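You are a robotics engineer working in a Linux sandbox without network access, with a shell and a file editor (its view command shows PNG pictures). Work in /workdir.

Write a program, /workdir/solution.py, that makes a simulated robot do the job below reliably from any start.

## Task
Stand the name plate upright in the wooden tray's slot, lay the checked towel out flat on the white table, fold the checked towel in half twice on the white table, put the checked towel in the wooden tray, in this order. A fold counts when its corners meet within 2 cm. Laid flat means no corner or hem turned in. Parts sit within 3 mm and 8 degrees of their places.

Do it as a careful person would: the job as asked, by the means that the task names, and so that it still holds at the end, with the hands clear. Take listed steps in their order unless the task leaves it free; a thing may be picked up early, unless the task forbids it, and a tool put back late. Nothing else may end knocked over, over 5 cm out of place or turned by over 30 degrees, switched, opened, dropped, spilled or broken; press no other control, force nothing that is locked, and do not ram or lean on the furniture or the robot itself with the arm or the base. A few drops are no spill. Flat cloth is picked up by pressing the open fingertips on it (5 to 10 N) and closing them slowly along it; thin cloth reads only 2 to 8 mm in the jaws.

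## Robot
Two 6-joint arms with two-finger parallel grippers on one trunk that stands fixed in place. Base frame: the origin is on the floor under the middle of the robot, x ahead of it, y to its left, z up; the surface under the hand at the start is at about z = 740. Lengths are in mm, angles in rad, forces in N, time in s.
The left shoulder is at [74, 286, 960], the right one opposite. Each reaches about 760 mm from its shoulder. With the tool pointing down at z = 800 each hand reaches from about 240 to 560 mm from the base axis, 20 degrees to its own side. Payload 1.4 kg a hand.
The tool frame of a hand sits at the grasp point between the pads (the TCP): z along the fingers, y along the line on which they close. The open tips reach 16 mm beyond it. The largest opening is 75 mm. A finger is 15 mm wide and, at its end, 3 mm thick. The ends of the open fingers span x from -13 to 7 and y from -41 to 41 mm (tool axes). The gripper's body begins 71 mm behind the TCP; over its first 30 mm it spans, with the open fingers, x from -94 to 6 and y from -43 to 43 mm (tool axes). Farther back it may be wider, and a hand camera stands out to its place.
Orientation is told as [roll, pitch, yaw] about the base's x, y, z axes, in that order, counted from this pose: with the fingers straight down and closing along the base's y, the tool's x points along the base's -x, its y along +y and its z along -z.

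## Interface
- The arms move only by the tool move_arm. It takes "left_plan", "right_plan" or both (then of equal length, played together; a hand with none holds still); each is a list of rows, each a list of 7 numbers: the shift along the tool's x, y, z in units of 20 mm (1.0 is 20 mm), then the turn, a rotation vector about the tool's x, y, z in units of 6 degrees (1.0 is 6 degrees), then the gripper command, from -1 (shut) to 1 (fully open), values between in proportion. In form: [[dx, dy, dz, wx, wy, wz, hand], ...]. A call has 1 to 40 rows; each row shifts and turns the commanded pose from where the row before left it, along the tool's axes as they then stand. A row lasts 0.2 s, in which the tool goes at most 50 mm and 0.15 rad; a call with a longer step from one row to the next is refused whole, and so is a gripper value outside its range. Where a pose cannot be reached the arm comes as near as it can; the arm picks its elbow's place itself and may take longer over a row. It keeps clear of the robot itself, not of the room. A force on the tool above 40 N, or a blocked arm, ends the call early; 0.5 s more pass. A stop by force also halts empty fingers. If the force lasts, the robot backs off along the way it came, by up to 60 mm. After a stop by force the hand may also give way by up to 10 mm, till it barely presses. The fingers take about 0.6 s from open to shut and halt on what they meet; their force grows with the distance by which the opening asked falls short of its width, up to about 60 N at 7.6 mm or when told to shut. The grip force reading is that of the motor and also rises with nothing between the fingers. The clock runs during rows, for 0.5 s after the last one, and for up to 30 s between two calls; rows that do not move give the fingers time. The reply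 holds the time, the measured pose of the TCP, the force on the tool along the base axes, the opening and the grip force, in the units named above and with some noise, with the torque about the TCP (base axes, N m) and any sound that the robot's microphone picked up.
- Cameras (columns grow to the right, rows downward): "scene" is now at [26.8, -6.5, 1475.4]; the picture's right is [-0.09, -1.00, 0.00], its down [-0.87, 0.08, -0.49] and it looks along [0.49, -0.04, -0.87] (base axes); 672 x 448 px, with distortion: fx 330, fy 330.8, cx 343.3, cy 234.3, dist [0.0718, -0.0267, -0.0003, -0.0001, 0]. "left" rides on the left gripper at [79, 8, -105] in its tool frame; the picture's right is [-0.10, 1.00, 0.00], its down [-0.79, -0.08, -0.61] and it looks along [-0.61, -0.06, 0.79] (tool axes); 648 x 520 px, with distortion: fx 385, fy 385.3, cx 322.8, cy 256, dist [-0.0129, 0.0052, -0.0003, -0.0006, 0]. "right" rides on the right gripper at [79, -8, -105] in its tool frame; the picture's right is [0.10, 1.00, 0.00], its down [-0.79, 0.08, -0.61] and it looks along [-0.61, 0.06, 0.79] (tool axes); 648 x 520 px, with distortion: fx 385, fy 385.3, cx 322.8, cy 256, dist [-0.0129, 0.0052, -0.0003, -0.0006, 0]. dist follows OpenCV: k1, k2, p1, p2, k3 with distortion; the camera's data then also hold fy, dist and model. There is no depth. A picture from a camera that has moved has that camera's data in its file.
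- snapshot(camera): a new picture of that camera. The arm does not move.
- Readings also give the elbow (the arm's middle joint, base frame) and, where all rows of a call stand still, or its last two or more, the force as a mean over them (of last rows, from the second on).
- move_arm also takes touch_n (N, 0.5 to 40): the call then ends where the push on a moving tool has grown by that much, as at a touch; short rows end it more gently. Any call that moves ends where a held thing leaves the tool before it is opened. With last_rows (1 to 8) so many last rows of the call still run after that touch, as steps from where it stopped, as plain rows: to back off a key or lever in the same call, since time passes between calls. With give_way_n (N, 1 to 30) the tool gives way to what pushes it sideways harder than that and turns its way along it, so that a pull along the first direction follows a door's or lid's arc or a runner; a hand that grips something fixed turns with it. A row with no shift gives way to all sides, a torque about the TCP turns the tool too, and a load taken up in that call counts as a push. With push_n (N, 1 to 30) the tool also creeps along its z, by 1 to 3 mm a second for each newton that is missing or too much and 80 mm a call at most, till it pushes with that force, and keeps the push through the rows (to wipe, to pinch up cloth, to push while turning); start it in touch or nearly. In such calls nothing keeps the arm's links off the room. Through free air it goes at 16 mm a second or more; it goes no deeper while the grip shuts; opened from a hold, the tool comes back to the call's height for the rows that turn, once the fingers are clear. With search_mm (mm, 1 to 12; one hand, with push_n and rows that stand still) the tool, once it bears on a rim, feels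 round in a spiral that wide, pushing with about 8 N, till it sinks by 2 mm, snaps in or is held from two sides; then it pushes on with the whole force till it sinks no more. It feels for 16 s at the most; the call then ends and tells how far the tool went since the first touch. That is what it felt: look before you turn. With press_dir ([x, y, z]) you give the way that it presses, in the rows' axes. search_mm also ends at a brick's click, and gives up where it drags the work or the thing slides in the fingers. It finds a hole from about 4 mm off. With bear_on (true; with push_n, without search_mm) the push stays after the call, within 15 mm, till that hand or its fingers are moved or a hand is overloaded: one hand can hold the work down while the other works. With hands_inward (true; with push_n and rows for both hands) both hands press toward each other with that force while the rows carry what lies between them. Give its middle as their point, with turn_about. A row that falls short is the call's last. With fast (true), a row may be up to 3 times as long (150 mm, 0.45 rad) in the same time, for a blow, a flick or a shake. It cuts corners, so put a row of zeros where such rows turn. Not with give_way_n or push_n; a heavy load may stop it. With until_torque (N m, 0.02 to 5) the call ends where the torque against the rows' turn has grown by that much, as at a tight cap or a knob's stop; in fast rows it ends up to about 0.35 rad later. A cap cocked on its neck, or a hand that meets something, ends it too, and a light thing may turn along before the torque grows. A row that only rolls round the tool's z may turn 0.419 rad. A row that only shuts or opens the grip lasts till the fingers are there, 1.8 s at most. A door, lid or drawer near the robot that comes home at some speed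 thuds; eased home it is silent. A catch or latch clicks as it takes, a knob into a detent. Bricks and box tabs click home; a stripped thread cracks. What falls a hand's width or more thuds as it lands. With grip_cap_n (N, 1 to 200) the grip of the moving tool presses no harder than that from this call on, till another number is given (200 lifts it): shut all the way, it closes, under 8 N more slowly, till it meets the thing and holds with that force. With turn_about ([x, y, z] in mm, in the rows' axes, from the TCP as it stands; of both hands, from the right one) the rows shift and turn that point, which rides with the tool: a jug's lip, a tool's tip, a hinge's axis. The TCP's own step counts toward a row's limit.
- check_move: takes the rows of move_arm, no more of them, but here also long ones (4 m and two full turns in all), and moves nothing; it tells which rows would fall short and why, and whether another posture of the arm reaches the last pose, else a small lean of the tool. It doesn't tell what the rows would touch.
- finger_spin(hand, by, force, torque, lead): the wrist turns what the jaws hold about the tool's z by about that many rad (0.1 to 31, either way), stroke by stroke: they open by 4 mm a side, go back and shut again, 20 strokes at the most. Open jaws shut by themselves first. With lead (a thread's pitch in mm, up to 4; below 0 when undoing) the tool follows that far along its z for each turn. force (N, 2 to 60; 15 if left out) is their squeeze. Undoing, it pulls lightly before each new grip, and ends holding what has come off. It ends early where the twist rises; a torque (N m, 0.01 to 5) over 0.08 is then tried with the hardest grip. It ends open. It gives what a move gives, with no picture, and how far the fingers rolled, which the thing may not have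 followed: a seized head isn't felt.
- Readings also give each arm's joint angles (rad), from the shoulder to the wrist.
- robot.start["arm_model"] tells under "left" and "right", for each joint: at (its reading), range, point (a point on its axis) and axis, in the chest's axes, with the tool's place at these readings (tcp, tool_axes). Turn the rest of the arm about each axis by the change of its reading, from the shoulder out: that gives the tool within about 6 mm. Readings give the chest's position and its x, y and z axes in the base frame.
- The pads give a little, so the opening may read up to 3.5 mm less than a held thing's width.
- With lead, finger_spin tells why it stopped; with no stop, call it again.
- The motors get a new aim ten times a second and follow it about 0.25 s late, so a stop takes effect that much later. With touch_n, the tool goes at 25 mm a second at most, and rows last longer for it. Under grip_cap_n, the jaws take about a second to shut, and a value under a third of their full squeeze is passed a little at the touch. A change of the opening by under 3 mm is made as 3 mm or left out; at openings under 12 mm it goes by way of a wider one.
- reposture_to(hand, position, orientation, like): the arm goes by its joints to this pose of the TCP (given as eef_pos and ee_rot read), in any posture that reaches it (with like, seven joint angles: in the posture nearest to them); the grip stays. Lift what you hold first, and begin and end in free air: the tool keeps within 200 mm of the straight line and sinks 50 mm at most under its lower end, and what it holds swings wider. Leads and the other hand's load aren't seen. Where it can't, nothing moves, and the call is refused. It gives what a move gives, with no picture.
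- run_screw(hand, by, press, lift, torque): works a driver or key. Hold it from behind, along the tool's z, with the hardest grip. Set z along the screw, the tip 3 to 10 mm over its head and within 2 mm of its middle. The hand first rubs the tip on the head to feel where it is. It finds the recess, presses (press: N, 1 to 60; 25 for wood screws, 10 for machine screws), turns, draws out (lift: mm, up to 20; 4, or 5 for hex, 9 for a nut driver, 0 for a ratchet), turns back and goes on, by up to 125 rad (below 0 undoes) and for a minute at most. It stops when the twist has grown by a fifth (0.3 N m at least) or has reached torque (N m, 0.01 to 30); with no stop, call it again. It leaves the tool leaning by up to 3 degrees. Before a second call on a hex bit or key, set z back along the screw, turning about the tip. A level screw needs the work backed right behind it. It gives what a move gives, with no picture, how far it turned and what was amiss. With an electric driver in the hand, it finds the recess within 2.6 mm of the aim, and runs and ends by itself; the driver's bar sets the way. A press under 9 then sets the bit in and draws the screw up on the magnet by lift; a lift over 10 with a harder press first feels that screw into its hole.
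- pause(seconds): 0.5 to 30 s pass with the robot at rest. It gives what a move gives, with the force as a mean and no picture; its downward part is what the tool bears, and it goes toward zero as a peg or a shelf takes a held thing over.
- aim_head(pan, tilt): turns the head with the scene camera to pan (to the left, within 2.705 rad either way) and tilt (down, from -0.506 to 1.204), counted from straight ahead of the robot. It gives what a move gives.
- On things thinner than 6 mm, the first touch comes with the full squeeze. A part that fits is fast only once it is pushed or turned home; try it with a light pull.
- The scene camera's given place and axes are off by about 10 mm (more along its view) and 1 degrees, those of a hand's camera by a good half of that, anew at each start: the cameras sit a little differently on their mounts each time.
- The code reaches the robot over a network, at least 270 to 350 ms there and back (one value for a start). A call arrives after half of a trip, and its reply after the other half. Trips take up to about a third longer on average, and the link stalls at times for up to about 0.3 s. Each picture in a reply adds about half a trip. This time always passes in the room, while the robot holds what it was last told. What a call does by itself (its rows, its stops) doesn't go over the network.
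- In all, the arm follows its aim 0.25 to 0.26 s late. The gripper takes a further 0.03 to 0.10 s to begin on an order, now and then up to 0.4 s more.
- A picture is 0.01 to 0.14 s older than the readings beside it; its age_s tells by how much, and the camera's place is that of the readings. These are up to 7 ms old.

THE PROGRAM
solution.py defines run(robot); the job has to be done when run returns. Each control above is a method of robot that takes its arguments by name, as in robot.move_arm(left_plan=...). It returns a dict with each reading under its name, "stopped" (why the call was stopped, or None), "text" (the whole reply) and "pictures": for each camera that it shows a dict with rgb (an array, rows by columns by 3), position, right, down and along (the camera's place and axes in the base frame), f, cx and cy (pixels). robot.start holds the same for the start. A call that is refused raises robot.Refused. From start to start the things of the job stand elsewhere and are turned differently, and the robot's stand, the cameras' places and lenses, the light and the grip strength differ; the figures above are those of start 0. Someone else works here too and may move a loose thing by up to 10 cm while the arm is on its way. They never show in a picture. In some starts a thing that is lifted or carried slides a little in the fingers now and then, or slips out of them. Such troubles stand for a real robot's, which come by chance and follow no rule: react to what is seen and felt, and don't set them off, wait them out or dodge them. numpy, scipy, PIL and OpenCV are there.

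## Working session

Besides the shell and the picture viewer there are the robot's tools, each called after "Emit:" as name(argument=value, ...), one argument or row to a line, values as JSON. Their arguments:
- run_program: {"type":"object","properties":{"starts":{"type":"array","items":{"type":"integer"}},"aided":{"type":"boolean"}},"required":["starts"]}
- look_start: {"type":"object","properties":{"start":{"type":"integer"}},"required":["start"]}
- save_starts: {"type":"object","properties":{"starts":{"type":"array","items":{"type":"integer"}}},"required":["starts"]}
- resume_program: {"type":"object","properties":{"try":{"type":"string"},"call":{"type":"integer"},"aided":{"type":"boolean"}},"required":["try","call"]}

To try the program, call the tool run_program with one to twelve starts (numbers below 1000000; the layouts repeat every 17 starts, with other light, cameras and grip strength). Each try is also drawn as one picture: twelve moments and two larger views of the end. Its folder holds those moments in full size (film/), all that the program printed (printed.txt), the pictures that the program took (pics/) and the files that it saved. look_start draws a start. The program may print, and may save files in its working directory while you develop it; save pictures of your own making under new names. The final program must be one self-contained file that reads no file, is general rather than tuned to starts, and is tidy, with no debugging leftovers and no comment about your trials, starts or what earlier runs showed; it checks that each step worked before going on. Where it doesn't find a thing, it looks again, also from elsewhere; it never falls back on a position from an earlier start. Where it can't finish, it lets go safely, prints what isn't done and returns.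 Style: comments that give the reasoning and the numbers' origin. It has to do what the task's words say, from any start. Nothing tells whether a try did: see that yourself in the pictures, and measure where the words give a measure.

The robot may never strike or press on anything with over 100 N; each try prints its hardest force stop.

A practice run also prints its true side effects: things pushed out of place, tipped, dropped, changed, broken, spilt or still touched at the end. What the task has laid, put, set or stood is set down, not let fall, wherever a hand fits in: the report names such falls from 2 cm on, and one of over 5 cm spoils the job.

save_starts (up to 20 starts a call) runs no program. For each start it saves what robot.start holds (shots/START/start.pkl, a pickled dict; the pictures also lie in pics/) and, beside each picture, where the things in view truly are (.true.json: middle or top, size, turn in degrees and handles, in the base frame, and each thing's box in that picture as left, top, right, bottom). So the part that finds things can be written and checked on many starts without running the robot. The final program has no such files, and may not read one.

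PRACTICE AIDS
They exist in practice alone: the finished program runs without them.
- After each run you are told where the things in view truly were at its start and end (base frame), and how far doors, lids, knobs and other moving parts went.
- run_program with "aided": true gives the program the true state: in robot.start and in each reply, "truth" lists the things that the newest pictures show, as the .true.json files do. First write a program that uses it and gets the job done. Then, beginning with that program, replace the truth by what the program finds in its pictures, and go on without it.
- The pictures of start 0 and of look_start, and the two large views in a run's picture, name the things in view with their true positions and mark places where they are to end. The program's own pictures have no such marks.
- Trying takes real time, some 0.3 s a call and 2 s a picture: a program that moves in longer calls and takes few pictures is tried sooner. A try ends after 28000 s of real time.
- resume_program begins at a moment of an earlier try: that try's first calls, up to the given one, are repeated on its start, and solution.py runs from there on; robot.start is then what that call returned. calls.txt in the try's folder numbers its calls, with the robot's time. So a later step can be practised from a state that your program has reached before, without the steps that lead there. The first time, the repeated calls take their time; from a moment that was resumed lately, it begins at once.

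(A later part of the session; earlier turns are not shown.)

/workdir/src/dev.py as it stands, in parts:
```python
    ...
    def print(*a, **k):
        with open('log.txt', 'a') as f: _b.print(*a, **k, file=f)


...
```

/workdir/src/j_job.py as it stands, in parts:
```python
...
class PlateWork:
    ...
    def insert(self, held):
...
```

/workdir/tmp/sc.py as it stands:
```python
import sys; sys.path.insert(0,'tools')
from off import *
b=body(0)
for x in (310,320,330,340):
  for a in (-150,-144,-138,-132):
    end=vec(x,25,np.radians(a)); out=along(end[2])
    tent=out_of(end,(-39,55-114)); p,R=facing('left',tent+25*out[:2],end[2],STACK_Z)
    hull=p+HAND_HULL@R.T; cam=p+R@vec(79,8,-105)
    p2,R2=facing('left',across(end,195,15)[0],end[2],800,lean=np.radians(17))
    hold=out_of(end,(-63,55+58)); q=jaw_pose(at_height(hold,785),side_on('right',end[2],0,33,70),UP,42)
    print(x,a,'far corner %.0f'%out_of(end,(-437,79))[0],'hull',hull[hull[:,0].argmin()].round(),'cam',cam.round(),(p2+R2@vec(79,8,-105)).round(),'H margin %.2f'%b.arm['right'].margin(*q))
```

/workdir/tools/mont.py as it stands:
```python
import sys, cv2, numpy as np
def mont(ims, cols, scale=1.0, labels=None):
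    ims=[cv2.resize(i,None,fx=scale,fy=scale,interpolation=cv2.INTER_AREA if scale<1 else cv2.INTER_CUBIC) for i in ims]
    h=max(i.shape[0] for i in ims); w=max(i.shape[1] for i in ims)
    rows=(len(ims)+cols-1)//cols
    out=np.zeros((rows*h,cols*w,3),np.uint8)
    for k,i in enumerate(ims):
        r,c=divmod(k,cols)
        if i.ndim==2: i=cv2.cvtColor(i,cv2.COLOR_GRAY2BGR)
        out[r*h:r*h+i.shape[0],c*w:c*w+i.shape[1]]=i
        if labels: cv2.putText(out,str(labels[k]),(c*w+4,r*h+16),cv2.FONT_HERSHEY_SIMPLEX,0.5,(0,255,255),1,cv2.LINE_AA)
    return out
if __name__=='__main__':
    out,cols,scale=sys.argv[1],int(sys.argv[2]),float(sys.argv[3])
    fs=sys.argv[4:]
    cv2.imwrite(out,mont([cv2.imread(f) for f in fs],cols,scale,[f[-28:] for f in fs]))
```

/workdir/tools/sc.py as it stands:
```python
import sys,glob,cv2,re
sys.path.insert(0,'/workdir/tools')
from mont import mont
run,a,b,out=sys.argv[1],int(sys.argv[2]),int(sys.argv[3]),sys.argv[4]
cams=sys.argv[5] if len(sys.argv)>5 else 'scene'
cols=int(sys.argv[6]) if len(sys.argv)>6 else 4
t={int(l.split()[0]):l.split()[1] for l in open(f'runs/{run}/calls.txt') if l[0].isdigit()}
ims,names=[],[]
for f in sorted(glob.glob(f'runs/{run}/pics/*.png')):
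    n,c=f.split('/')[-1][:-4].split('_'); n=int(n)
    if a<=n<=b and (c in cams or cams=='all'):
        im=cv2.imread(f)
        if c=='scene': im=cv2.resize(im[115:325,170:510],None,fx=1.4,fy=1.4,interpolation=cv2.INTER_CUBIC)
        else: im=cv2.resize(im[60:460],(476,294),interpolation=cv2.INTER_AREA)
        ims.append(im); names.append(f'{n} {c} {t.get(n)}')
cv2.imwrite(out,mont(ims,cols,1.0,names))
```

View /workdir/tmp/a.png

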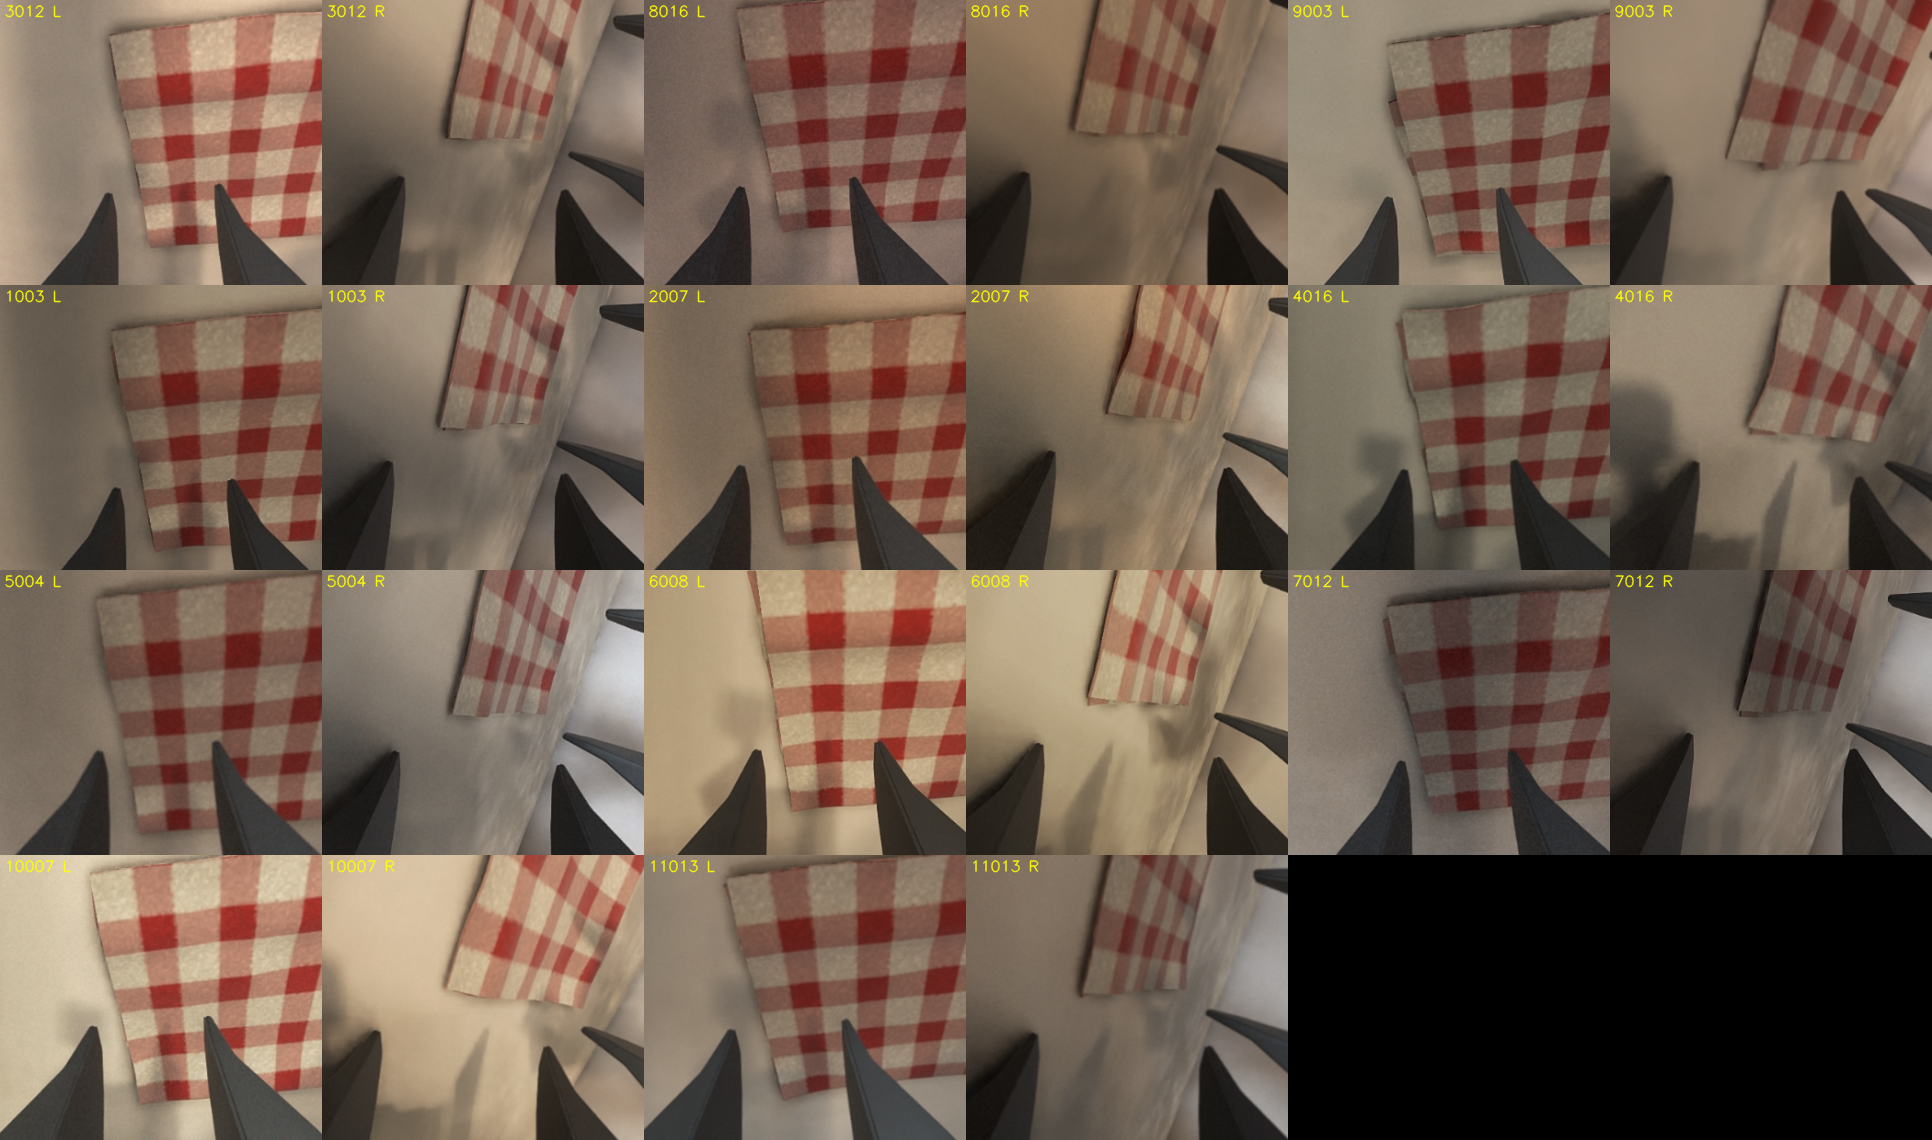

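View /workdir/tmp/b.png

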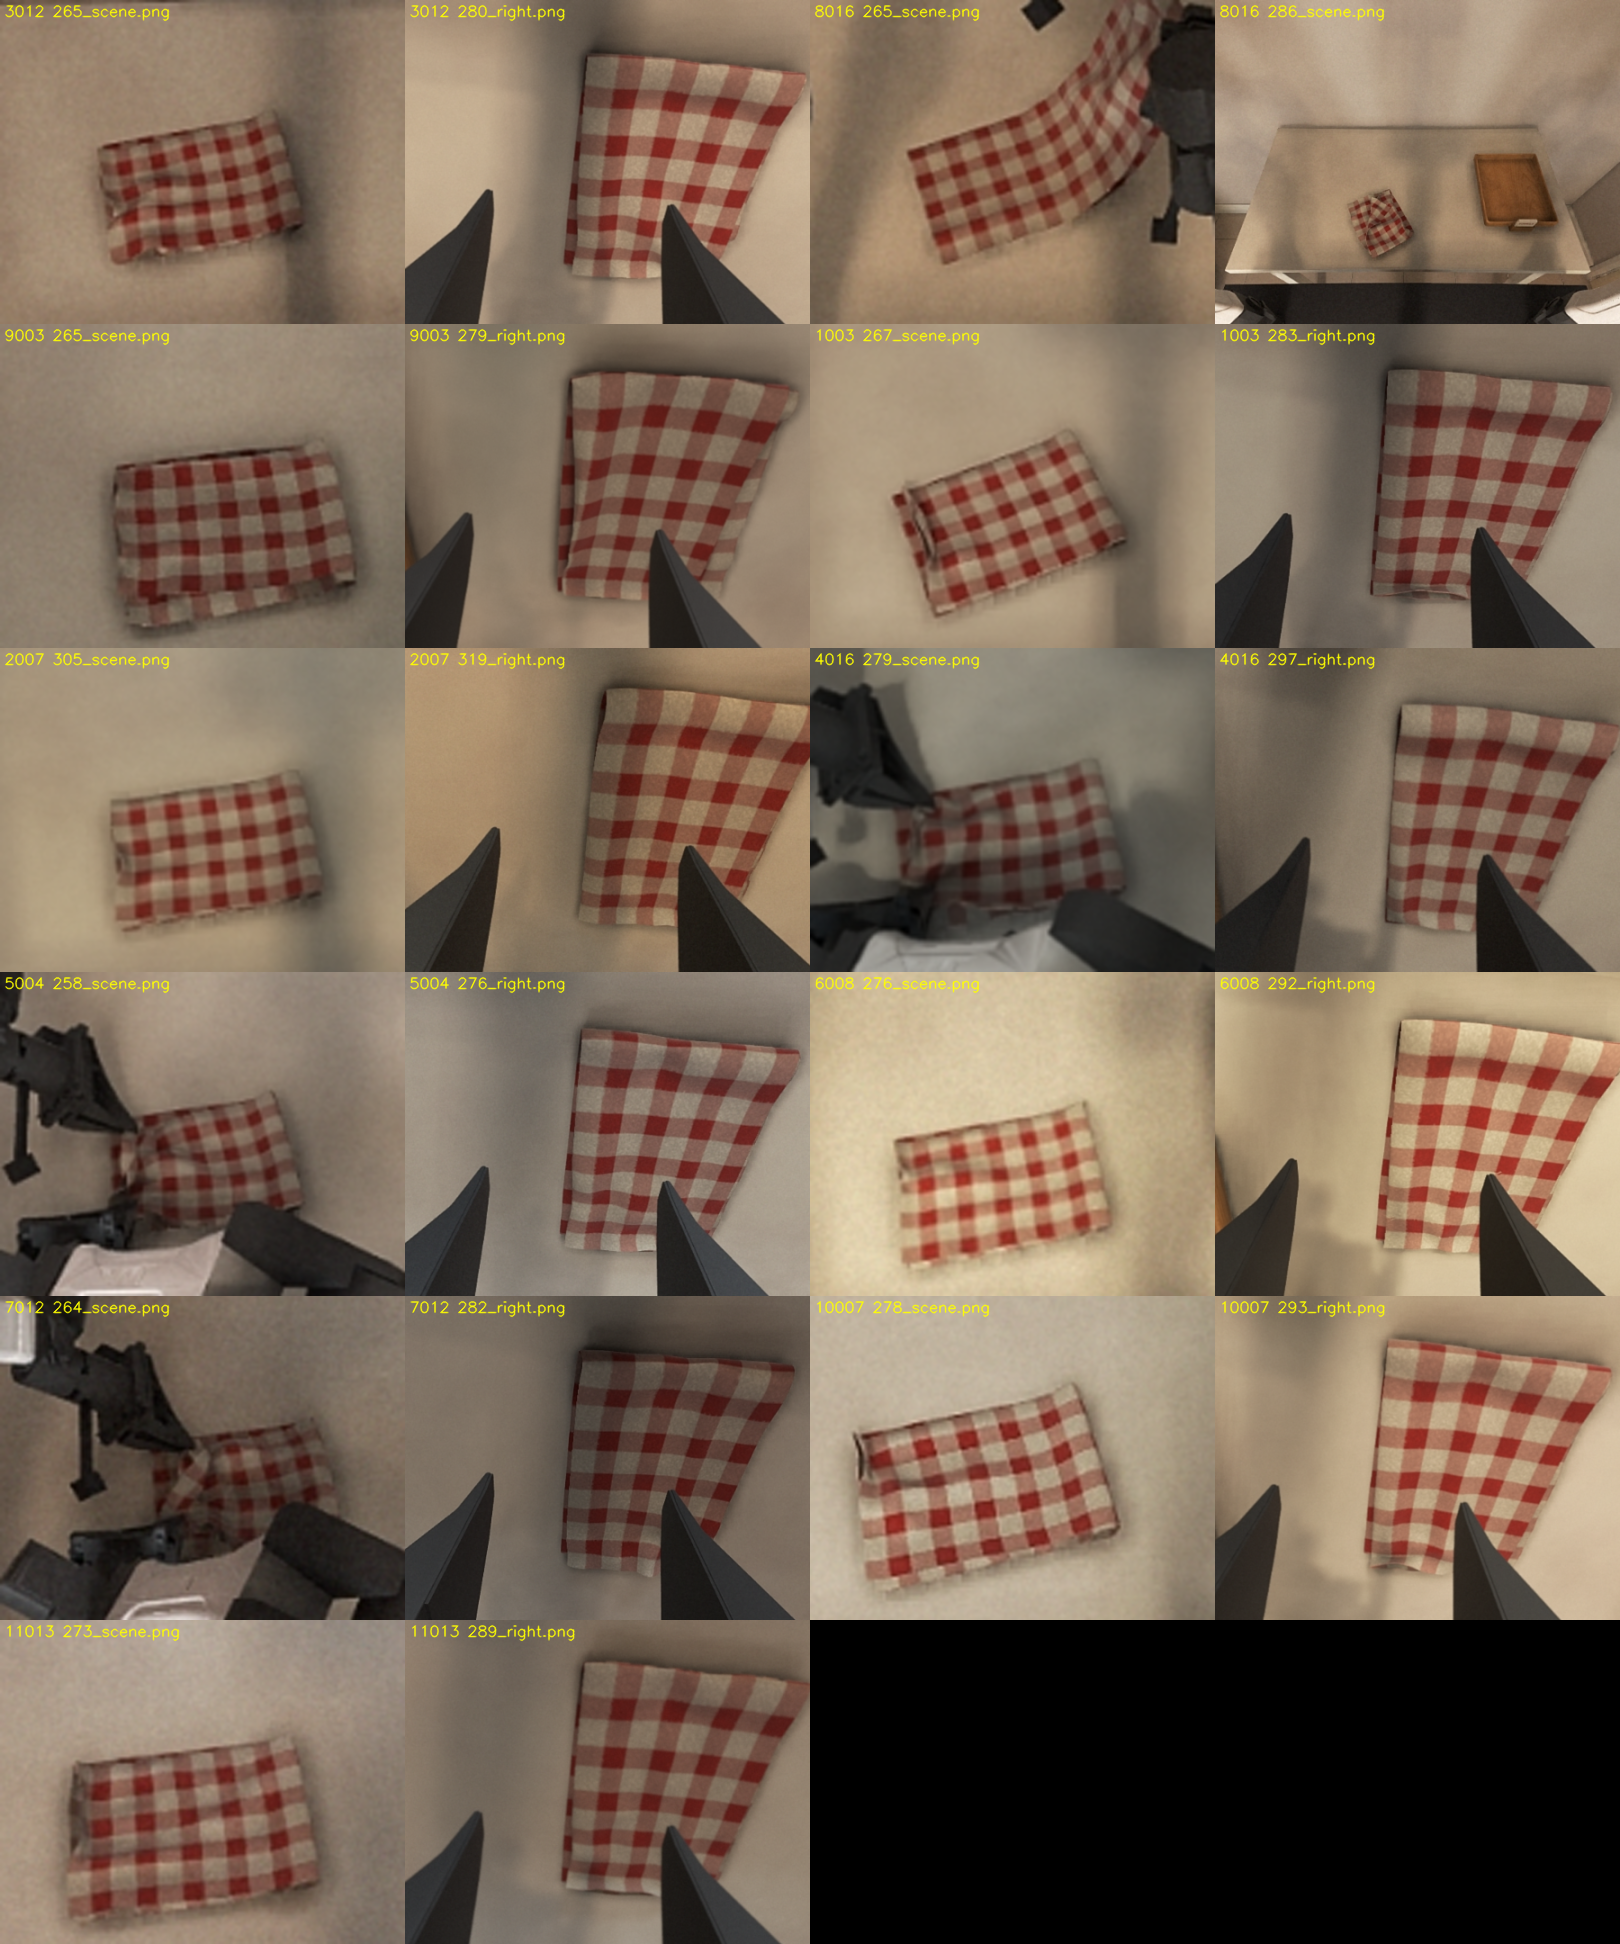

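```bash
cd /workdir; python3 - <<'E'
import sys,glob,cv2
sys.path.insert(0,'tools')
from mont import mont
ims,n=[],[]
for f in ['3012/pics/248_scene','3012/pics/250_scene','3012/pics/255_scene','3012/film/09_487s','8016/pics/255_scene','8016/pics/257_scene','8016/pics/267_scene','8016/pics/277_scene']:
    im=cv2.imread(f'runs/152_start{f}.png'); print(im.shape)
    s=im.shape[1]/672
    ims.append(cv2.resize(im[int(150*s):int(290*s),int(250*s):int(400*s)],(480,448),interpolation=cv2.INTER_CUBIC)); n.append(f)
cv2.imwrite('tmp/a.png',mont(ims,4,1,n))
E
grep -n "log(\|print(" old/src_151/m_fold.py | head -40; ls runs | grep -E "^(14[5-9]|15[01])_" | tr '\n' ' '; sed -n 1,200p runs/151_start94/printed.txt | tail -32 | cut -c1-220
```

```text
(448, 672, 3)
(448, 672, 3)
(448, 672, 3)
(400, 640, 3)
(448, 672, 3)
(448, 672, 3)
(448, 672, 3)
(448, 672, 3)
138:        print("#%d edge" % body.robot.n, body.width(hand), body.tip(hand) - p - TIP * axes[:, 2], skid)
200:            print("   flanks", wrap(flanks, 40))
252:        print("   end", seen, vec(end.length, end.width, UP) @ self.offset)
333:        print("   hold", hold, tent)
348:        print("   w", [body.width(hand) for hand in HANDS], stopped)
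365:        print("   lower", seen, offset)
378:        print("   MISS", miss, np.degrees(check[2]))
435:        print("   felt", height)
145_start5 146_start5 147_start1 147_start11 147_start12 147_start13 147_start14 147_start15 147_start16 147_start3 147_start6 147_start7 147_start8 147_start9 148_start5 149_start5 150_start34 150_start36 150_start37 150_start38 150_start41 150_start42 150_start43 150_start44 150_start45 150_start47 150_start50 150_start56 151_start69 151_start70 151_start72 151_start74 151_start75 151_start76 151_start78 151_start79 151_start81 151_start82 151_start83 151_start94 683.9 ["Not done: put it in the tray (Trouble('the towel is not in the tray'))."] ['gaps [13, 9, 10, 21, 10, 22]']
```

View /workdir/tmp/a.png

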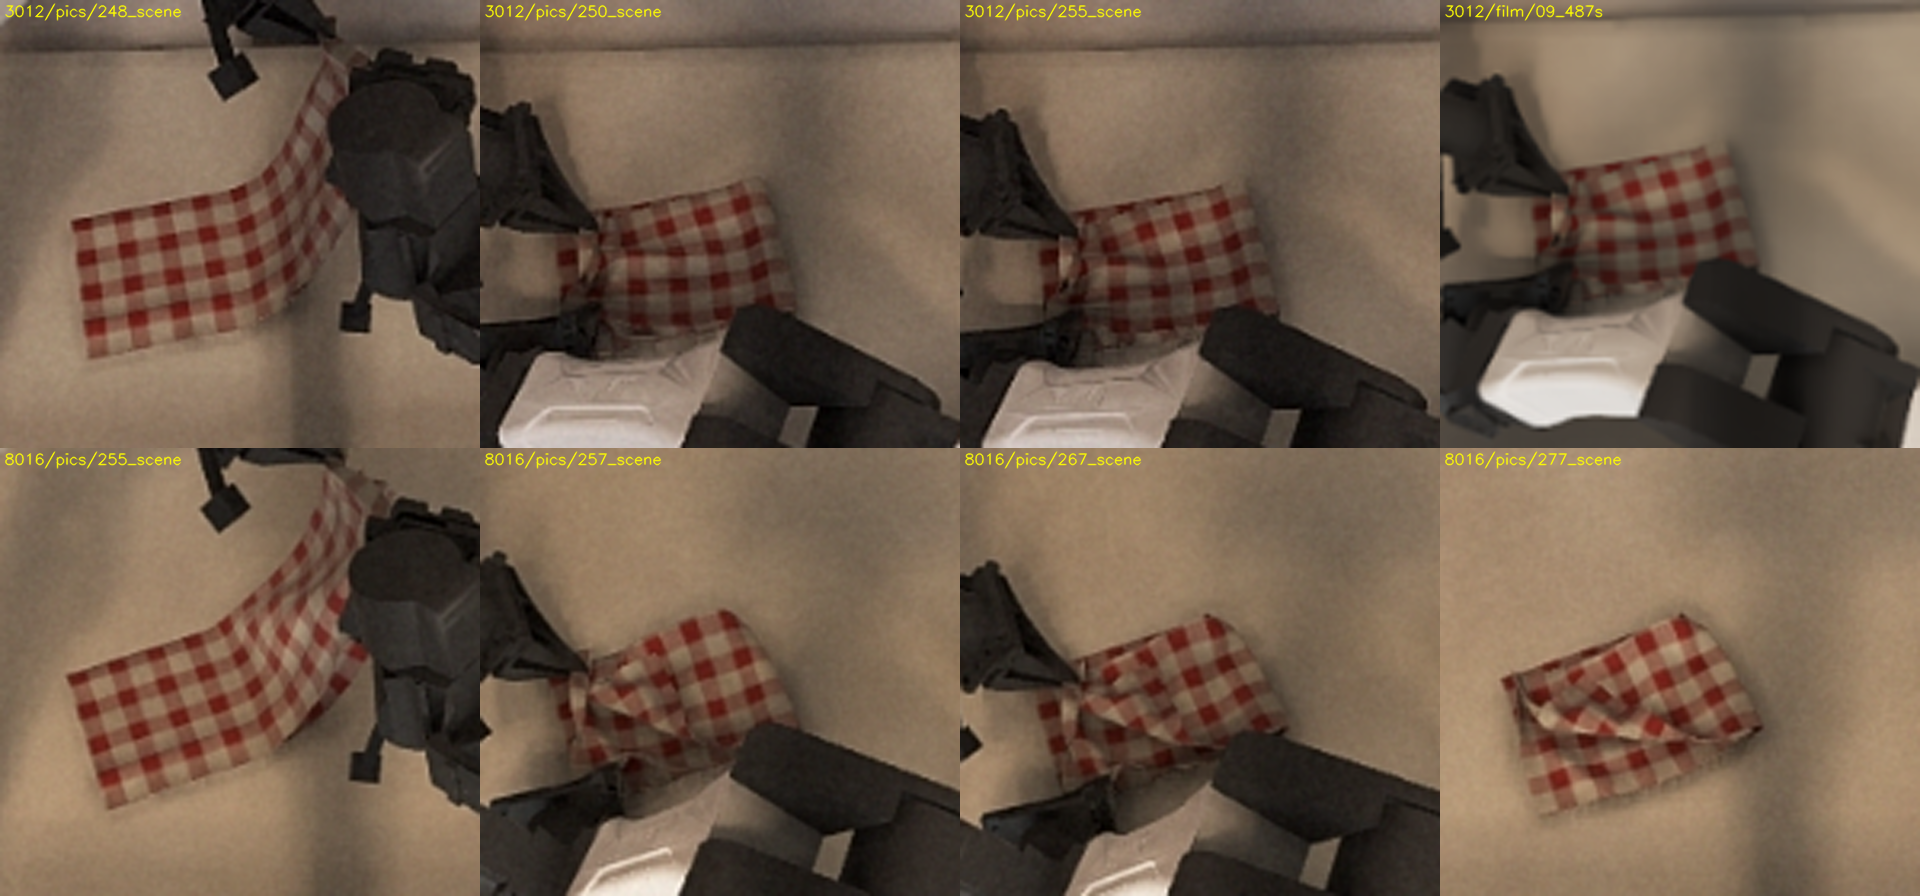

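```bash
cd /workdir; ls runs/151_start94 | grep -v pkl | tr '\n' ' '; for d in runs/150_* runs/151_*; do echo -n "$d: "; f=$(ls $d/log*.txt 2>/dev/null | head -1); grep -E "^   w " $f | head -12 | sed 's/   w //; s/ None//' | tr '\n' ' ' | cut -c1-150; tail -1 $d/printed.txt | sed 's/.*gaps/gaps/' | cut -c1-60; done; sed -n 150,396p src/a_core.py
```

```text
calls.txt film film.png log.txt pics printed.txt solution.py runs/150_start34: [2.0, 2.9] False [2.0, 2.9] False [2.0, 2.9] False [2.0, 2.9] False 
gaps [4, 4, 12, 12, 14, 9]']
runs/150_start36: [2.4, 2.4] False [2.4, 2.4] False [2.4, 2.4] False [2.4, 2.4] False 
gaps [34, 7, 47, 16, 49, 13]']
runs/150_start37: [2.2, 2.4] False [2.2, 2.4] False [2.2, 2.4] False [2.2, 2.4] False 
gaps [1, 5, 15, 15, 16, 13]']
runs/150_start38: [2.2, 3.0] fell short 
gaps [28, 5, 291, 273, 294, 270]']
runs/150_start41: [2.5, 2.5] False [2.5, 2.5] False [2.5, 2.5] False [2.5, 2.5] False 
gaps [17, 4, 30, 19, 26, 22]']
runs/150_start42: gaps [5, 4, 430, 430, 433, 428]']
runs/150_start43: [2.4, 2.7] False [2.4, 2.7] False [2.4, 2.7] False [2.4, 2.7] False 
gaps [5, 4, 10, 4, 10, 5]']
runs/150_start44: 532.8 ["Not done: lay the towel out flat, fold it once, fold
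runs/150_start45: [4.3, 2.4] fell short 
gaps [25, 3, 289, 267, 291, 265]']
runs/150_start47: [5.0, 2.7] False [5.0, 2.7] False [5.0, 2.7] False [5.0, 2.7] False 
gaps [5, 5, 9, 6, 10, 4]']
runs/150_start50: [3.8, 2.9] False [3.8, 2.9] False [3.8, 2.9] False [3.8, 2.9] False 
gaps [6, 5, 10, 7, 11, 8]']
runs/150_start56: [4.0, 2.8] False [4.0, 2.8] False [4.0, 2.8] False [4.0, 2.8] False 
gaps [3, 6, 11, 13, 13, 9]']
runs/151_start69: [5.2, 2.5] False [5.1, 2.5] False [5.1, 2.5] False [5.1, 2.5] False 
gaps [3, 4, 17, 16, 19, 14]']
runs/151_start70: [4.1, 3.0] False [4.1, 3.0] False [4.1, 3.0] False [4.1, 3.0] False 
gaps [2, 4, 16, 16, 18, 14]']
runs/151_start72: [3.4, 2.9] False [3.4, 2.9] False [3.4, 3.1] False [3.4, 3.1] False 
gaps [3, 5, 7, 8, 9, 7]']
runs/151_start74: [3.6, 2.9] False [3.6, 2.9] False [3.6, 2.9] False [3.6, 2.9] False 
gaps [3, 4, 14, 13, 16, 11]']
runs/151_start75: [3.8, 2.8] False [3.6, 2.8] False [3.7, 2.8] False [3.7, 2.8] False 
gaps [11, 4, 13, 24, 15, 21]']
runs/151_start76: [2.5, 2.9] False [2.5, 2.9] False [2.5, 2.9] False [2.5, 2.9] False 
gaps [5, 7, 20, 27, 22, 25]']
runs/151_start78: 568.5 ["Not done: lay the towel out flat, fold it once, fold
runs/151_start79: [3.8, 2.9] False [3.8, 2.9] False [3.8, 2.9] False [3.8, 2.9] False 
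gaps [4, 4, 23, 25, 25, 23]']
runs/151_start81: [4.6, 2.8] False [4.4, 2.8] False [4.4, 2.8] False [4.4, 2.8] False 
gaps [11, 37, 40, 15, 4, 49]']
runs/151_start82: [3.5, 2.4] False [3.5, 2.4] False [3.5, 2.4] False [3.5, 2.4] False 
gaps [3, 5, 17, 17, 19, 16]']
runs/151_start83: [4.0, 2.7] False [3.8, 2.7] False [3.8, 2.7] False [3.8, 2.7] False 
gaps [3, 4, 18, 17, 19, 16]']
runs/151_start94: [3.1, 2.8] False [3.1, 2.8] False [3.1, 2.8] False [3.1, 2.8] False 
gaps [13, 9, 10, 21, 10, 22]']
                         q[2] - self.crank - 0.3))

    def fits(self, p, R, margin=0.1):
        hull = p + HAND_HULL @ R.T
        return (hull[:, 2] - self.floor(hull)).min() > 12 and self.margin(p, R) > margin

    def reach(self, tip, yaw, lean=0.0, on_table=False, slew=90):
        """The pose with the fingertips at tip that is nearest to the wished lean and yaw, slew degrees off at the
        most. On the table both tips must be level, and beyond 38 degrees of lean the camera would touch."""
        leans = np.arange(-22, 39, 4) if on_table else np.arange(-10, 91, 8)
        rolls = [0] if on_table else np.arange(-60, 61, 10)
        grid = np.radians([(t, l, r) for t in np.arange(-slew, slew + 1, 5 if on_table else 10) for l in leans for r in rolls])
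        grid = np.vstack([[0, lean, 0], grid])
        cost = (9 if on_table else 1) * grid[:, 0] ** 2 + (grid[:, 1] - lean) ** 2 + 1.5 * grid[:, 2] ** 2
        for turn, tilt, roll in grid[np.argsort(cost, kind="stable")]:
            R = tool_down(yaw + turn, tilt, roll)
            p = tip - TIP * R[:, 2]
            if self.fits(p, R) and (not on_table or self.margin(p + 60 * UP, R) > 0.05):
                return p, R
        return None

    def hold(self, tip, yaw):
        """The same for a hand that carries cloth. It swings its fingers away from the robot to
        gain reach, if possible about the base's y, which doesn't twist a hem held between both hands."""
        outward = heading(tip - self.base)
        grid = np.array([(tilt, share * outward, turn) for tilt in np.radians(np.arange(-35, 100, 5))
                         for share in (0, 0.35, 0.7, 1) for turn in np.radians(np.arange(-180, 180, 15))])
        cost = 0.3 * grid[:, 0] ** 2 + 2 * (grid[:, 1] * np.sin(grid[:, 0])) ** 2 + grid[:, 2] ** 2
        for tilt, way, turn in grid[np.argsort(cost, kind="stable")]:
            R = rot(tilt * along(way - np.pi / 2)) @ tool_down(yaw + turn)
            p = tip - TIP * R[:, 2]
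            if self.fits(p, R, 0.12):
                return p, R
        return None


# ---------------------------------------------------------------- cameras

class View:
    """A picture with the pinhole model of its camera (R: right, down, along as columns)."""

    def __init__(self, picture, camera="scene"):
        self.camera, self.tool, self.opening = camera, None, OPEN_MM
        self.rgb = np.ascontiguousarray(picture["rgb"][:, :, :3]).astype(np.uint8)
        self.K = np.array([[picture["f"], 0, picture["cx"]],
                           [0, picture.get("fy", picture["f"]), picture["cy"]], [0, 0, 1.0]])
        self.dist = np.array(picture.get("dist", np.zeros(5)), float)
        axes = np.array([picture["right"], picture["down"], picture["along"]], float).T
        self.R = Rotation.from_matrix(axes).as_matrix()
        self.p = np.array(picture["position"], float)
        self.given = self.p, self.R

    def hues(self, blur=0.8):
        """log(R/G) and log(G/B): shadows hardly change these."""
        f = cv2.GaussianBlur(self.rgb.astype(np.float32), (0, 0), blur) + 4
        return np.log(f[..., 0] / f[..., 1]), np.log(f[..., 1] / f[..., 2])

    def hidden(self):
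        """The pixels that a hand camera's own fingers and gripper cover, with a margin."""
        mask = np.zeros(self.rgb.shape[:2], np.uint8)
        if self.tool is not None:
            p, R = self.tool
            for side in (-1, 1):
                finger = [(x, side * (self.opening / 2 + y), z) for x, y, z in
                          ((7, 0, 16), (7, 3, 16), (-13, 0, 16), (7, 27, -50), (-50, 0, -60), (7, 0, -75), (7, 20, -75))]
                cv2.fillConvexPoly(mask, cv2.convexHull(self.project(p + finger @ R.T).astype(np.int32)), 1)
            mask[int(self.project(p + R @ vec(6, 0, -64))[1]):] = 1
        return cv2.dilate(mask, np.ones((13, 13), np.uint8)) > 0

    def inside(self, pixels, margin=0):
        rows, columns = self.rgb.shape[:2]
        return ((pixels >= margin) & (pixels <= vec(columns - 1, rows - 1) - margin)).all(-1)

    def project(self, points):
        points = np.asarray(points, float)
        c = (points - self.p) @ self.R
        depth = np.maximum(c[..., 2], 1e-3)
        x, y = c[..., 0] / depth, c[..., 1] / depth
        r2 = np.minimum(x * x + y * y, 2.2)       # the lens polynomial holds only within the picture
        k1, k2, p1, p2, k3 = self.dist[:5]
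        gain = 1 + r2 * (k1 + r2 * (k2 + r2 * k3))
        u = x * gain + 2 * p1 * x * y + p2 * (r2 + 2 * x * x)
        v = y * gain + p1 * (r2 + 2 * y * y) + 2 * p2 * x * y
        return np.stack([self.K[0, 0] * u + self.K[0, 2], self.K[1, 1] * v + self.K[1, 2]], -1)

    def rays(self, pixels):
        pixels = np.asarray(pixels, float)
        flat = cv2.undistortPoints(pixels.reshape(-1, 1, 2), self.K, self.dist).reshape(-1, 2)
        d = np.c_[flat, np.ones(len(flat))] @ self.R.T
        return (d / np.linalg.norm(d, axis=1, keepdims=True)).reshape(pixels.shape[:-1] + (3,))

    def on_level(self, pixels, z):
        d = self.rays(pixels)
        return self.p + d * ((z - self.p[2]) / np.minimum(d[..., 2], -1e-3))[..., None]


# ---------------------------------------------------------------- motion

ROW_MM, ROW_RAD = 20.0, np.radians(6.0)      # the units of a move_arm row


class Body:
    """Moves the arms to poses in the base frame. Rows are relative, so the commanded pose
    (aim) is kept here; it differs from the measured one when a hand presses on something."""

    def __init__(self, robot):
        self.robot, self.now = robot, robot.start
        chest = np.array(self.now["chest position"], float)
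        self.arm = {h: Arm(robot.start["arm_model"][h], chest) for h in HANDS}
        self.grip = {h: 1.0 for h in HANDS}
        self.told = {h: self.reading(h) for h in HANDS}
        self.mount = {camera: np.zeros(6) for camera in ("scene",) + HANDS}    # shift and turn, camera axes
        self.seat = {}                                                         # hand cameras, tool axes
        for hand in HANDS:
            view, (p, R) = View(robot.start["pictures"][hand]), self.reading(hand)
            self.seat[hand] = R.T @ (view.p - p), R.T @ view.R

    def reading(self, hand):
        R = Rotation.from_euler("xyz", self.now[hand + "_ee_rot"]).as_matrix() @ DOWN
        return np.array(self.now[hand + "_eef_pos"], float), R

    def pose(self, hand):
        return self.arm[hand].true(*self.reading(hand))

    def aim(self, hand):
        return self.arm[hand].true(*self.told[hand])

    def tip(self, hand):
        p, R = self.pose(hand)
        return p + TIP * R[:, 2]

    def width(self, hand):
        return float(self.now[hand + "_grip_width"])

    def look(self, camera):
        view = View(self.robot.snapshot(camera=camera)["pictures"][camera], camera)
        if camera in HANDS:
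            view.opening = self.width(camera)
        return self.correct(view)

    def correct(self, view):
        """Puts the view's camera where it truly is; a hand's view also gets the tool's pose."""
        p, R = view.given
        if view.camera in HANDS:
            shift, turn = self.seat[view.camera]
            view.tool = self.arm[view.camera].true(p - R @ turn.T @ shift, R @ turn.T)
            p, R = view.tool[0] + view.tool[1] @ shift, view.tool[1] @ turn
        mount = self.mount[view.camera]
        view.p, view.R = p + R @ mount[:3], R @ rot(mount[3:])
        return view

    def play(self, paths, **options):
        """paths: for each hand a list of (position, axes, grip), one for each row."""
        count = max(len(path) for path in paths.values())
        paths = {h: [(*self.arm[h].read(p, R), grip) for p, R, grip in path] for h, path in paths.items()}
        plans, last = {h: [] for h in paths}, dict(self.told)
        for k in range(count):
            ends = {h: path[min(k, len(path) - 1)] for h, path in paths.items()}
            parts = max(max(norm(p - last[h][0]) / 49, norm(rotvec(last[h][1].T @ R)) / 0.148)
                        for h, (p, R, _) in ends.items())       # a row goes 50 mm and 0.15 rad at the most
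            parts /= 3 if options.get("fast") else 1
            for hand, (*end, grip) in ends.items():
                for p, R in self.route(hand, last[hand], end, int(parts) + 1, False):
                    p0, R0 = last[hand]
                    row = np.r_[R0.T @ (p - p0) / ROW_MM, rotvec(R0.T @ R) / ROW_RAD, np.clip(grip, -1, 1)]
                    plans[hand].append([float(x) for x in row])
                    last[hand] = p, R
        for first in range(0, max(map(len, plans.values())), 40):
            part = {hand + "_plan": rows[first:first + 40] for hand, rows in plans.items()}
            self.now = self.robot.move_arm(**part, **options)
            for hand in plans:
                self.grip[hand] = part[hand + "_plan"][-1][6]
            if self.now["stopped"]:
                break
        stopped = self.now["stopped"]
        for hand, path in paths.items():
            p, R = self.reading(hand)
            astray = norm(p - path[-1][0]) > 50 or norm(rotvec(R.T @ path[-1][1])) > 0.12
            self.told[hand] = (p, R) if self.now["stopped"] or astray else path[-1][:2]
            stopped = stopped or (astray and "fell short")
        return stopped

    def settle(self, hands):
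        """For hands in free air. A row that falls a little short ends its call unnoticed, and all later
        rows are off by as much; friction alone leaves 7 mm and 1.2 degrees. An absolute move sets that right."""
        for hand in hands:
            (p, R), (aim, axes) = self.reading(hand), self.told[hand]
            if norm(p - aim) > 9 or norm(rotvec(R.T @ axes)) > 0.025:
                try:
                    self.now = self.robot.reposture_to(
                        hand=hand, position=aim.tolist(), like=list(self.now[hand + "_joint angles"]),
                        orientation=Rotation.from_matrix(axes @ DOWN).as_euler("xyz").tolist())
                except self.robot.Refused:
                    self.told[hand] = p, R

    def route(self, hand, start, goal, count, by_joints):
        """count poses from start to goal, on a straight line or evenly in the joints."""
        arm = self.arm[hand]
        steps = np.arange(1, count + 1) / count
        if by_joints:
            q0, q1 = arm.joints(*start), arm.joints(*goal)
            if q0 is not None and q1 is not None:
                return [arm.pose(q0 + s * (q1 - q0)) for s in steps]
        turn = rotvec(start[1].T @ goal[1])
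        return [(start[0] + s * (goal[0] - start[0]), start[1] @ rot(s * turn)) for s in steps]

    def move(self, goals, step=40.0, by_joints=False, grip=None, rest=0, **options):
        """goals: for each hand a pose or a list of poses, passed together, at step mm a row."""
        goals = {h: g if isinstance(g, list) else [g] for h, g in goals.items()}
        last = {h: self.aim(h) for h in goals}
        paths = {h: [] for h in goals}
        for k in range(max(len(g) for g in goals.values())):
            ends = {h: g[min(k, len(g) - 1)] for h, g in goals.items()}
            count = 1
            while True:
                legs = {h: self.route(h, last[h], ends[h], count, by_joints) for h in goals}
                over = max(max(norm(b[0] - a[0]) / step, norm(rotvec(a[1].T @ b[1])) / 0.14)
                           for h, leg in legs.items() for a, b in zip([last[h]] + leg, leg))
                if over <= 1.0:
                    break
                count = max(count + 1, int(count * over))
            for h, leg in legs.items():
                paths[h] += [(p, R, self.grip[h] if grip is None else grip) for p, R in leg]
            last = ends
        return self.play({h: path + path[-1:] * rest for h, path in paths.items()}, **options)

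    def approach(self, hand, goal, back, distances):
        """Nears goal by way of these distances along back. Friction leaves the hand a few mm off its aim,
        by a lag that changes little while no joint turns back; each step makes up for most of the lag read."""
        self.move({hand: (goal[0] + distances[0] * back, goal[1])}, step=6, rest=1)
        for before, distance in zip(distances, distances[1:]):
            (p, R), (aim, axes) = self.pose(hand), self.aim(hand)
            lag = goal[0] + before * back - p
            self.move({hand: (aim + 0.75 * lag + (distance - before) * back, goal[1] @ R.T @ axes)}, step=6, rest=1)

    def jaws(self, hands, grip, rows=4, rest=2, **options):
        """Brings the fingers to grip over that many rows while the arms stand still."""
        paths = {}
        for hand in hands:
            values = list(np.linspace(self.grip[hand], grip, rows + 1)[1:]) + [grip] * rest
            paths[hand] = [(*self.aim(hand), g) for g in values]
        return self.play(paths, **options)


def opening(mm):
    """The gripper command for that opening."""
    return 2.0 * mm / OPEN_MM - 1.0
```

```bash
cd /workdir; python3 tools/sc.py 152_start8016 296 360 tmp/b.png leftright 4; sed -n '272,340p' runs/152_start8016/calls.txt | awk '{printf "%s:%s%s ", $1,$2,($4=="move_arm"?"":"("$4")")}'; echo; grep -h -E "^   w " runs/1[0-4]*/log.txt | sed 's/   w //' | uniq | awk '{print $1,$2}' | uniq | tr '\n' ' ' | cut -c1-1500; echo; sed -n 1,125p src/j_job.py; cat runs/152_start8016/pics/316_scene.json | head -30 | tr -d ' \n'
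```

```text
272:584.6(snapshot) 273:590.0 274:590.3(snapshot) 275:593.1 276:594.1 277:595.1 278:597.6 279:598.6 280:599.6 281:604.6 282:604.9(snapshot) 283:610.3 284:610.6(snapshot) 285:613.0 286:614.0 287:615.0 288:617.5 289:618.5 290:619.5 291:620.5 292:622.0 293:623.5 294:628.3 295:628.5(snapshot) 296:632.5 297:632.8(snapshot) 298:635.0 299:635.3(snapshot) 300:637.1 301:637.4(snapshot) 302:638.8 303:641.4 304:642.5 305:643.7 306:646.8 307:648.2 308:657.1 309:658.3 310:658.6(snapshot) 311:664.4 312:664.6(snapshot) 313:666.1 314:667.1 315:668.1 316:670.5 317:671.4 318:672.9 319:678.4 320:678.7(snapshot) 321:684.5 322:684.8(snapshot) 323:687.6 324:690.4 325:691.6 326:695.0 327:696.8 328:698.0 329:701.9 330:703.4 331:704.5 332:712.9 333:720.6 334:723.0 335:728.8 336:729.8(reposture_to) 337:730.8(reposture_to) 
[2.7, 3.9] [2.3, 3.5] [2.7, 3.9] [2.3, 3.5] [4.3, 2.3] [4.3, 3.1] [3.9, 3.1] [4.3, 2.7] [4.3, 3.1] [3.5, 3.5] [2.3, 2.3] [5.1, 2.3] [4.7, 2.3] [2.7, 2.7] [3.1, 3.5] [2.7, 3.5] [3.1, 3.1] [5.5, 2.7] [5.1, 2.7] [5.1, 2.3] [5.1, 2.7] [5.5, 2.7] [5.1, 2.7] [3.1, 10.9] [3.1, 10.1] [2.7, 10.1] [2.0, 4.7] [2.0, 4.3] [1.6, 4.3] [5.5, 8.2] [5.1, 8.2] [5.9, 2.3] [5.5, 2.3] [2.3, 2.0] [3.5, 3.9] [3.5, 3.5] [8.6, 0.0] [3.1, 3.1] [4.7, 2.3] [4.3, 2.3] [3.0, 2.7] [2.0, 2.6] [1.7, 2.6] [3.6, 2.3] [3.5, 2.6] [3.4, 2.3] [1.5, 2.6] [1.8, 1.9] [2.0, 2.7] [5.2, 2.9] [4.9, 2.9] [3.2, 2.9] [3.4, 1.8] [3.8, 2.4] [3.7, 2.4] [2.7, 2.3] [2.3, 2.3] [3.1, 2.9] [2.9, 2.9] [9.0, 2.7] [9.4, 2.7] [9.4, 3.1] [9.8, 2.7] [2.0, 2.0] [2.0, 2.3] [4.3, 2.9] [4.1, 2.9] [4.0, 2.5] [5.5, 3.0] [5.5, 2.5] [5.4, 2.5] [4.3, 3.1] [4.3, 2.7] [4.3, 3.1] [3.4, 2.6] [4.2, 2.7] [8.4, 2.9] [8.3, 2.9] [5.5, 2.7] 



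# ---------------------------------------------------------------- the robot at the table

PRESS = 16.0               # the soft arm turns this overtravel into the 5 to 10 N that a pinch needs
HEAD_TILT = 1.05           # with the head straight, the scene camera then sees the whole table


class Station:
    """The robot with calibrated cameras, and where the tray stands."""

    def __init__(self, robot):
        self.robot, self.body = robot, Body(robot)
        self.tray = self.table = self.near = self.surveyed = None
        self.holds = {}       # for each hand that holds cloth: the heading toward the towel's middle, counted from its yaw

    def park(self, hands=HANDS):
        """Beside the table's near corners the arms hide nothing from the scene camera."""
        goals = {h: (vec(250, SIDE[h] * 520, 980), tool_down(SIDE[h] * np.pi / 4)) for h in hands}
        goals = {h: goal for h, goal in goals.items() if norm(self.body.aim(h)[0] - goal[0]) > 15}
        if goals:
            self.body.move(goals, step=45, by_joints=True)
            self.body.settle(goals)

    def hand_view(self, hand, tip, yaw, lean=0.0):
        pose = self.body.arm[hand].reach(tip, np.radians(yaw), np.radians(lean))
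        if pose is None:
            return None
        self.body.move({hand: pose}, step=45, by_joints=True, grip=1.0)
        return self.body.look(hand)

    def head_view(self, pan=0.0):
        self.robot.aim_head(pan=float(pan), tilt=HEAD_TILT)
        return self.body.look("scene")

    def find_tray(self):
        """With the head straight first, then turned to either side."""
        for pan in (0.0, -0.6, 0.6, -0.3):
            view = self.head_view(pan)
            tray = tray_pose(view)
            if tray is not None:
                return tray, view
        raise Trouble("the wooden tray is not to be seen")

    def survey(self):
        """Shows the tray to all three cameras and calibrates them on it. Turning the head brings the
        tray to the part of the scene picture where the towel will be."""
        self.park()
        for _ in range(3):
            tray, first = self.find_tray()
            x, y, side = tray[0], tray[1], np.sign(tray[1])
            self.near = "left" if side > 0 else "right"
            far = OTHER[self.near]
            views = [first] + [self.head_view(heading(tray) + side * turn) for turn in (-0.1, 0.45)]
            self.robot.aim_head(pan=0.0, tilt=HEAD_TILT)
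            views += [self.hand_view(far, vec(min(x - 110, 380), side * min(abs(y) - 340, 40), 880), 0),   # for the fingertips
                      self.hand_view(far, vec(min(x - 130, 370), side * min(abs(y) - 170, 130), 1020), side * 50, 10),
                      self.hand_view(far, vec(min(x - 20, 450), side * min(abs(y) - 220, 130), 980), side * 90, 15)]
            self.park([far])
            views += [self.hand_view(self.near, vec(x - 110, y - side * 300, 880), -side * 10),
                      self.hand_view(self.near, vec(x - 80, y - side * 50, 930), side * 90),
                      self.hand_view(self.near, vec(x - 130, y, 840), 0, -15),
                      self.hand_view(self.near, vec(x - 130, y, 950), 0)]
            self.park([self.near])
            if norm((self.find_tray()[0] - tray) * (1, 1, 150)) > 5:
                continue                                    # it was moved meanwhile
            self.surveyed = [view for view in views if view is not None], tray
            self.tray, agreeing = calibrate(self.body, *self.surveyed)
            if len(agreeing) >= 6 and len(set(agreeing)) == 3:
                self.table = find_table(self.body.correct(first), self.tray)
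                return
        raise Trouble("the cameras do not agree on the tray")

    def look_at_table(self, holding=()):
        """The table from above, with the free hands out of the way. The tray may have been moved."""
        self.park([hand for hand in HANDS if hand not in holding])
        view = self.body.look("scene")
        tray = None if holding else tray_pose(view)
        if tray is not None:
            self.tray = tray
        return Top(view, self.table, self.tray)

    def find_towel(self):
        """From above; failing that with the head turned to either side, and by each hand's camera along the stand's edge."""
        top = self.look_at_table()
        for pan in (0.6, -0.6):
            if not top.cloth.any():
                top = Top(self.head_view(pan), self.table, self.tray)
                self.robot.aim_head(pan=0.0, tilt=HEAD_TILT)
        for hand in HANDS:
            if not top.cloth.any():
                view = self.hand_view(hand, vec(300, SIDE[hand] * 200, 980), -SIDE[hand] * 90)
                top = top if view is None else Top(view, self.table, self.tray)
                self.park()
        if not top.cloth.any():
            raise Trouble("the towel is not to be seen on the table")
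        return top

    def feel_table(self):
        """A pinch needs both fingertips level within a degree, which the cameras alone don't give. So
        each hand bears on the bare table with one fingertip and then the other, in two directions."""
        body, touches = self.body, []
        for hand in HANDS:
            base = body.arm[hand].base[:2]
            for _ in range(3):
                spots = self.look_at_table().bare(70)
                spots = spots[(np.linalg.norm(spots - base, axis=1) < 450) & (spots[:, 0] > 280)]
                if not len(spots):
                    break
                spot = spots[np.linalg.norm(spots - vec(420, SIDE[hand] * 150), axis=1).argmin()]
                felt = []
                for yaw in (0.0, -SIDE[hand] * np.pi / 2):
                    for side in (-1, 1):
                        R = tool_down(yaw, 0.0, side * np.radians(-5))
                        p = at_height(spot, TABLE_Z) - TIP * R[:, 2]
                        if side < 0:
                            body.move({hand: (p + 45 * UP, R)}, by_joints=True, grip=1.0)
                        body.move({hand: [(p + 12 * UP, R)] * (side < 0) + [(p - PRESS * UP, R)]}, step=9, rest=2)
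                        felt.append((hand, side, body.reading(hand)))
                    body.move({hand: (p + 60 * UP, R)}, step=20)
                if np.linalg.norm(self.look_at_table().bare(50) - spot, axis=1).min() < 5:    # and it still is bare
                    touches += felt
                    break
        calibrate(body, *self.surveyed, touches)

{"position":[27.9,-0.0,1476.2],"right":[-0.0002,-1.0,0.0],"down":[-0.8676,0.0002,-0.4973],"along":[0.4973,-0.0001,-0.8676],"f":272.6,"cx":343.3,"cy":234.3,"fy":273.2,"dist":[0.0718,-0.0267,-0.0003,-0.0001,0],"model":"radial","age_s":0.037}
```

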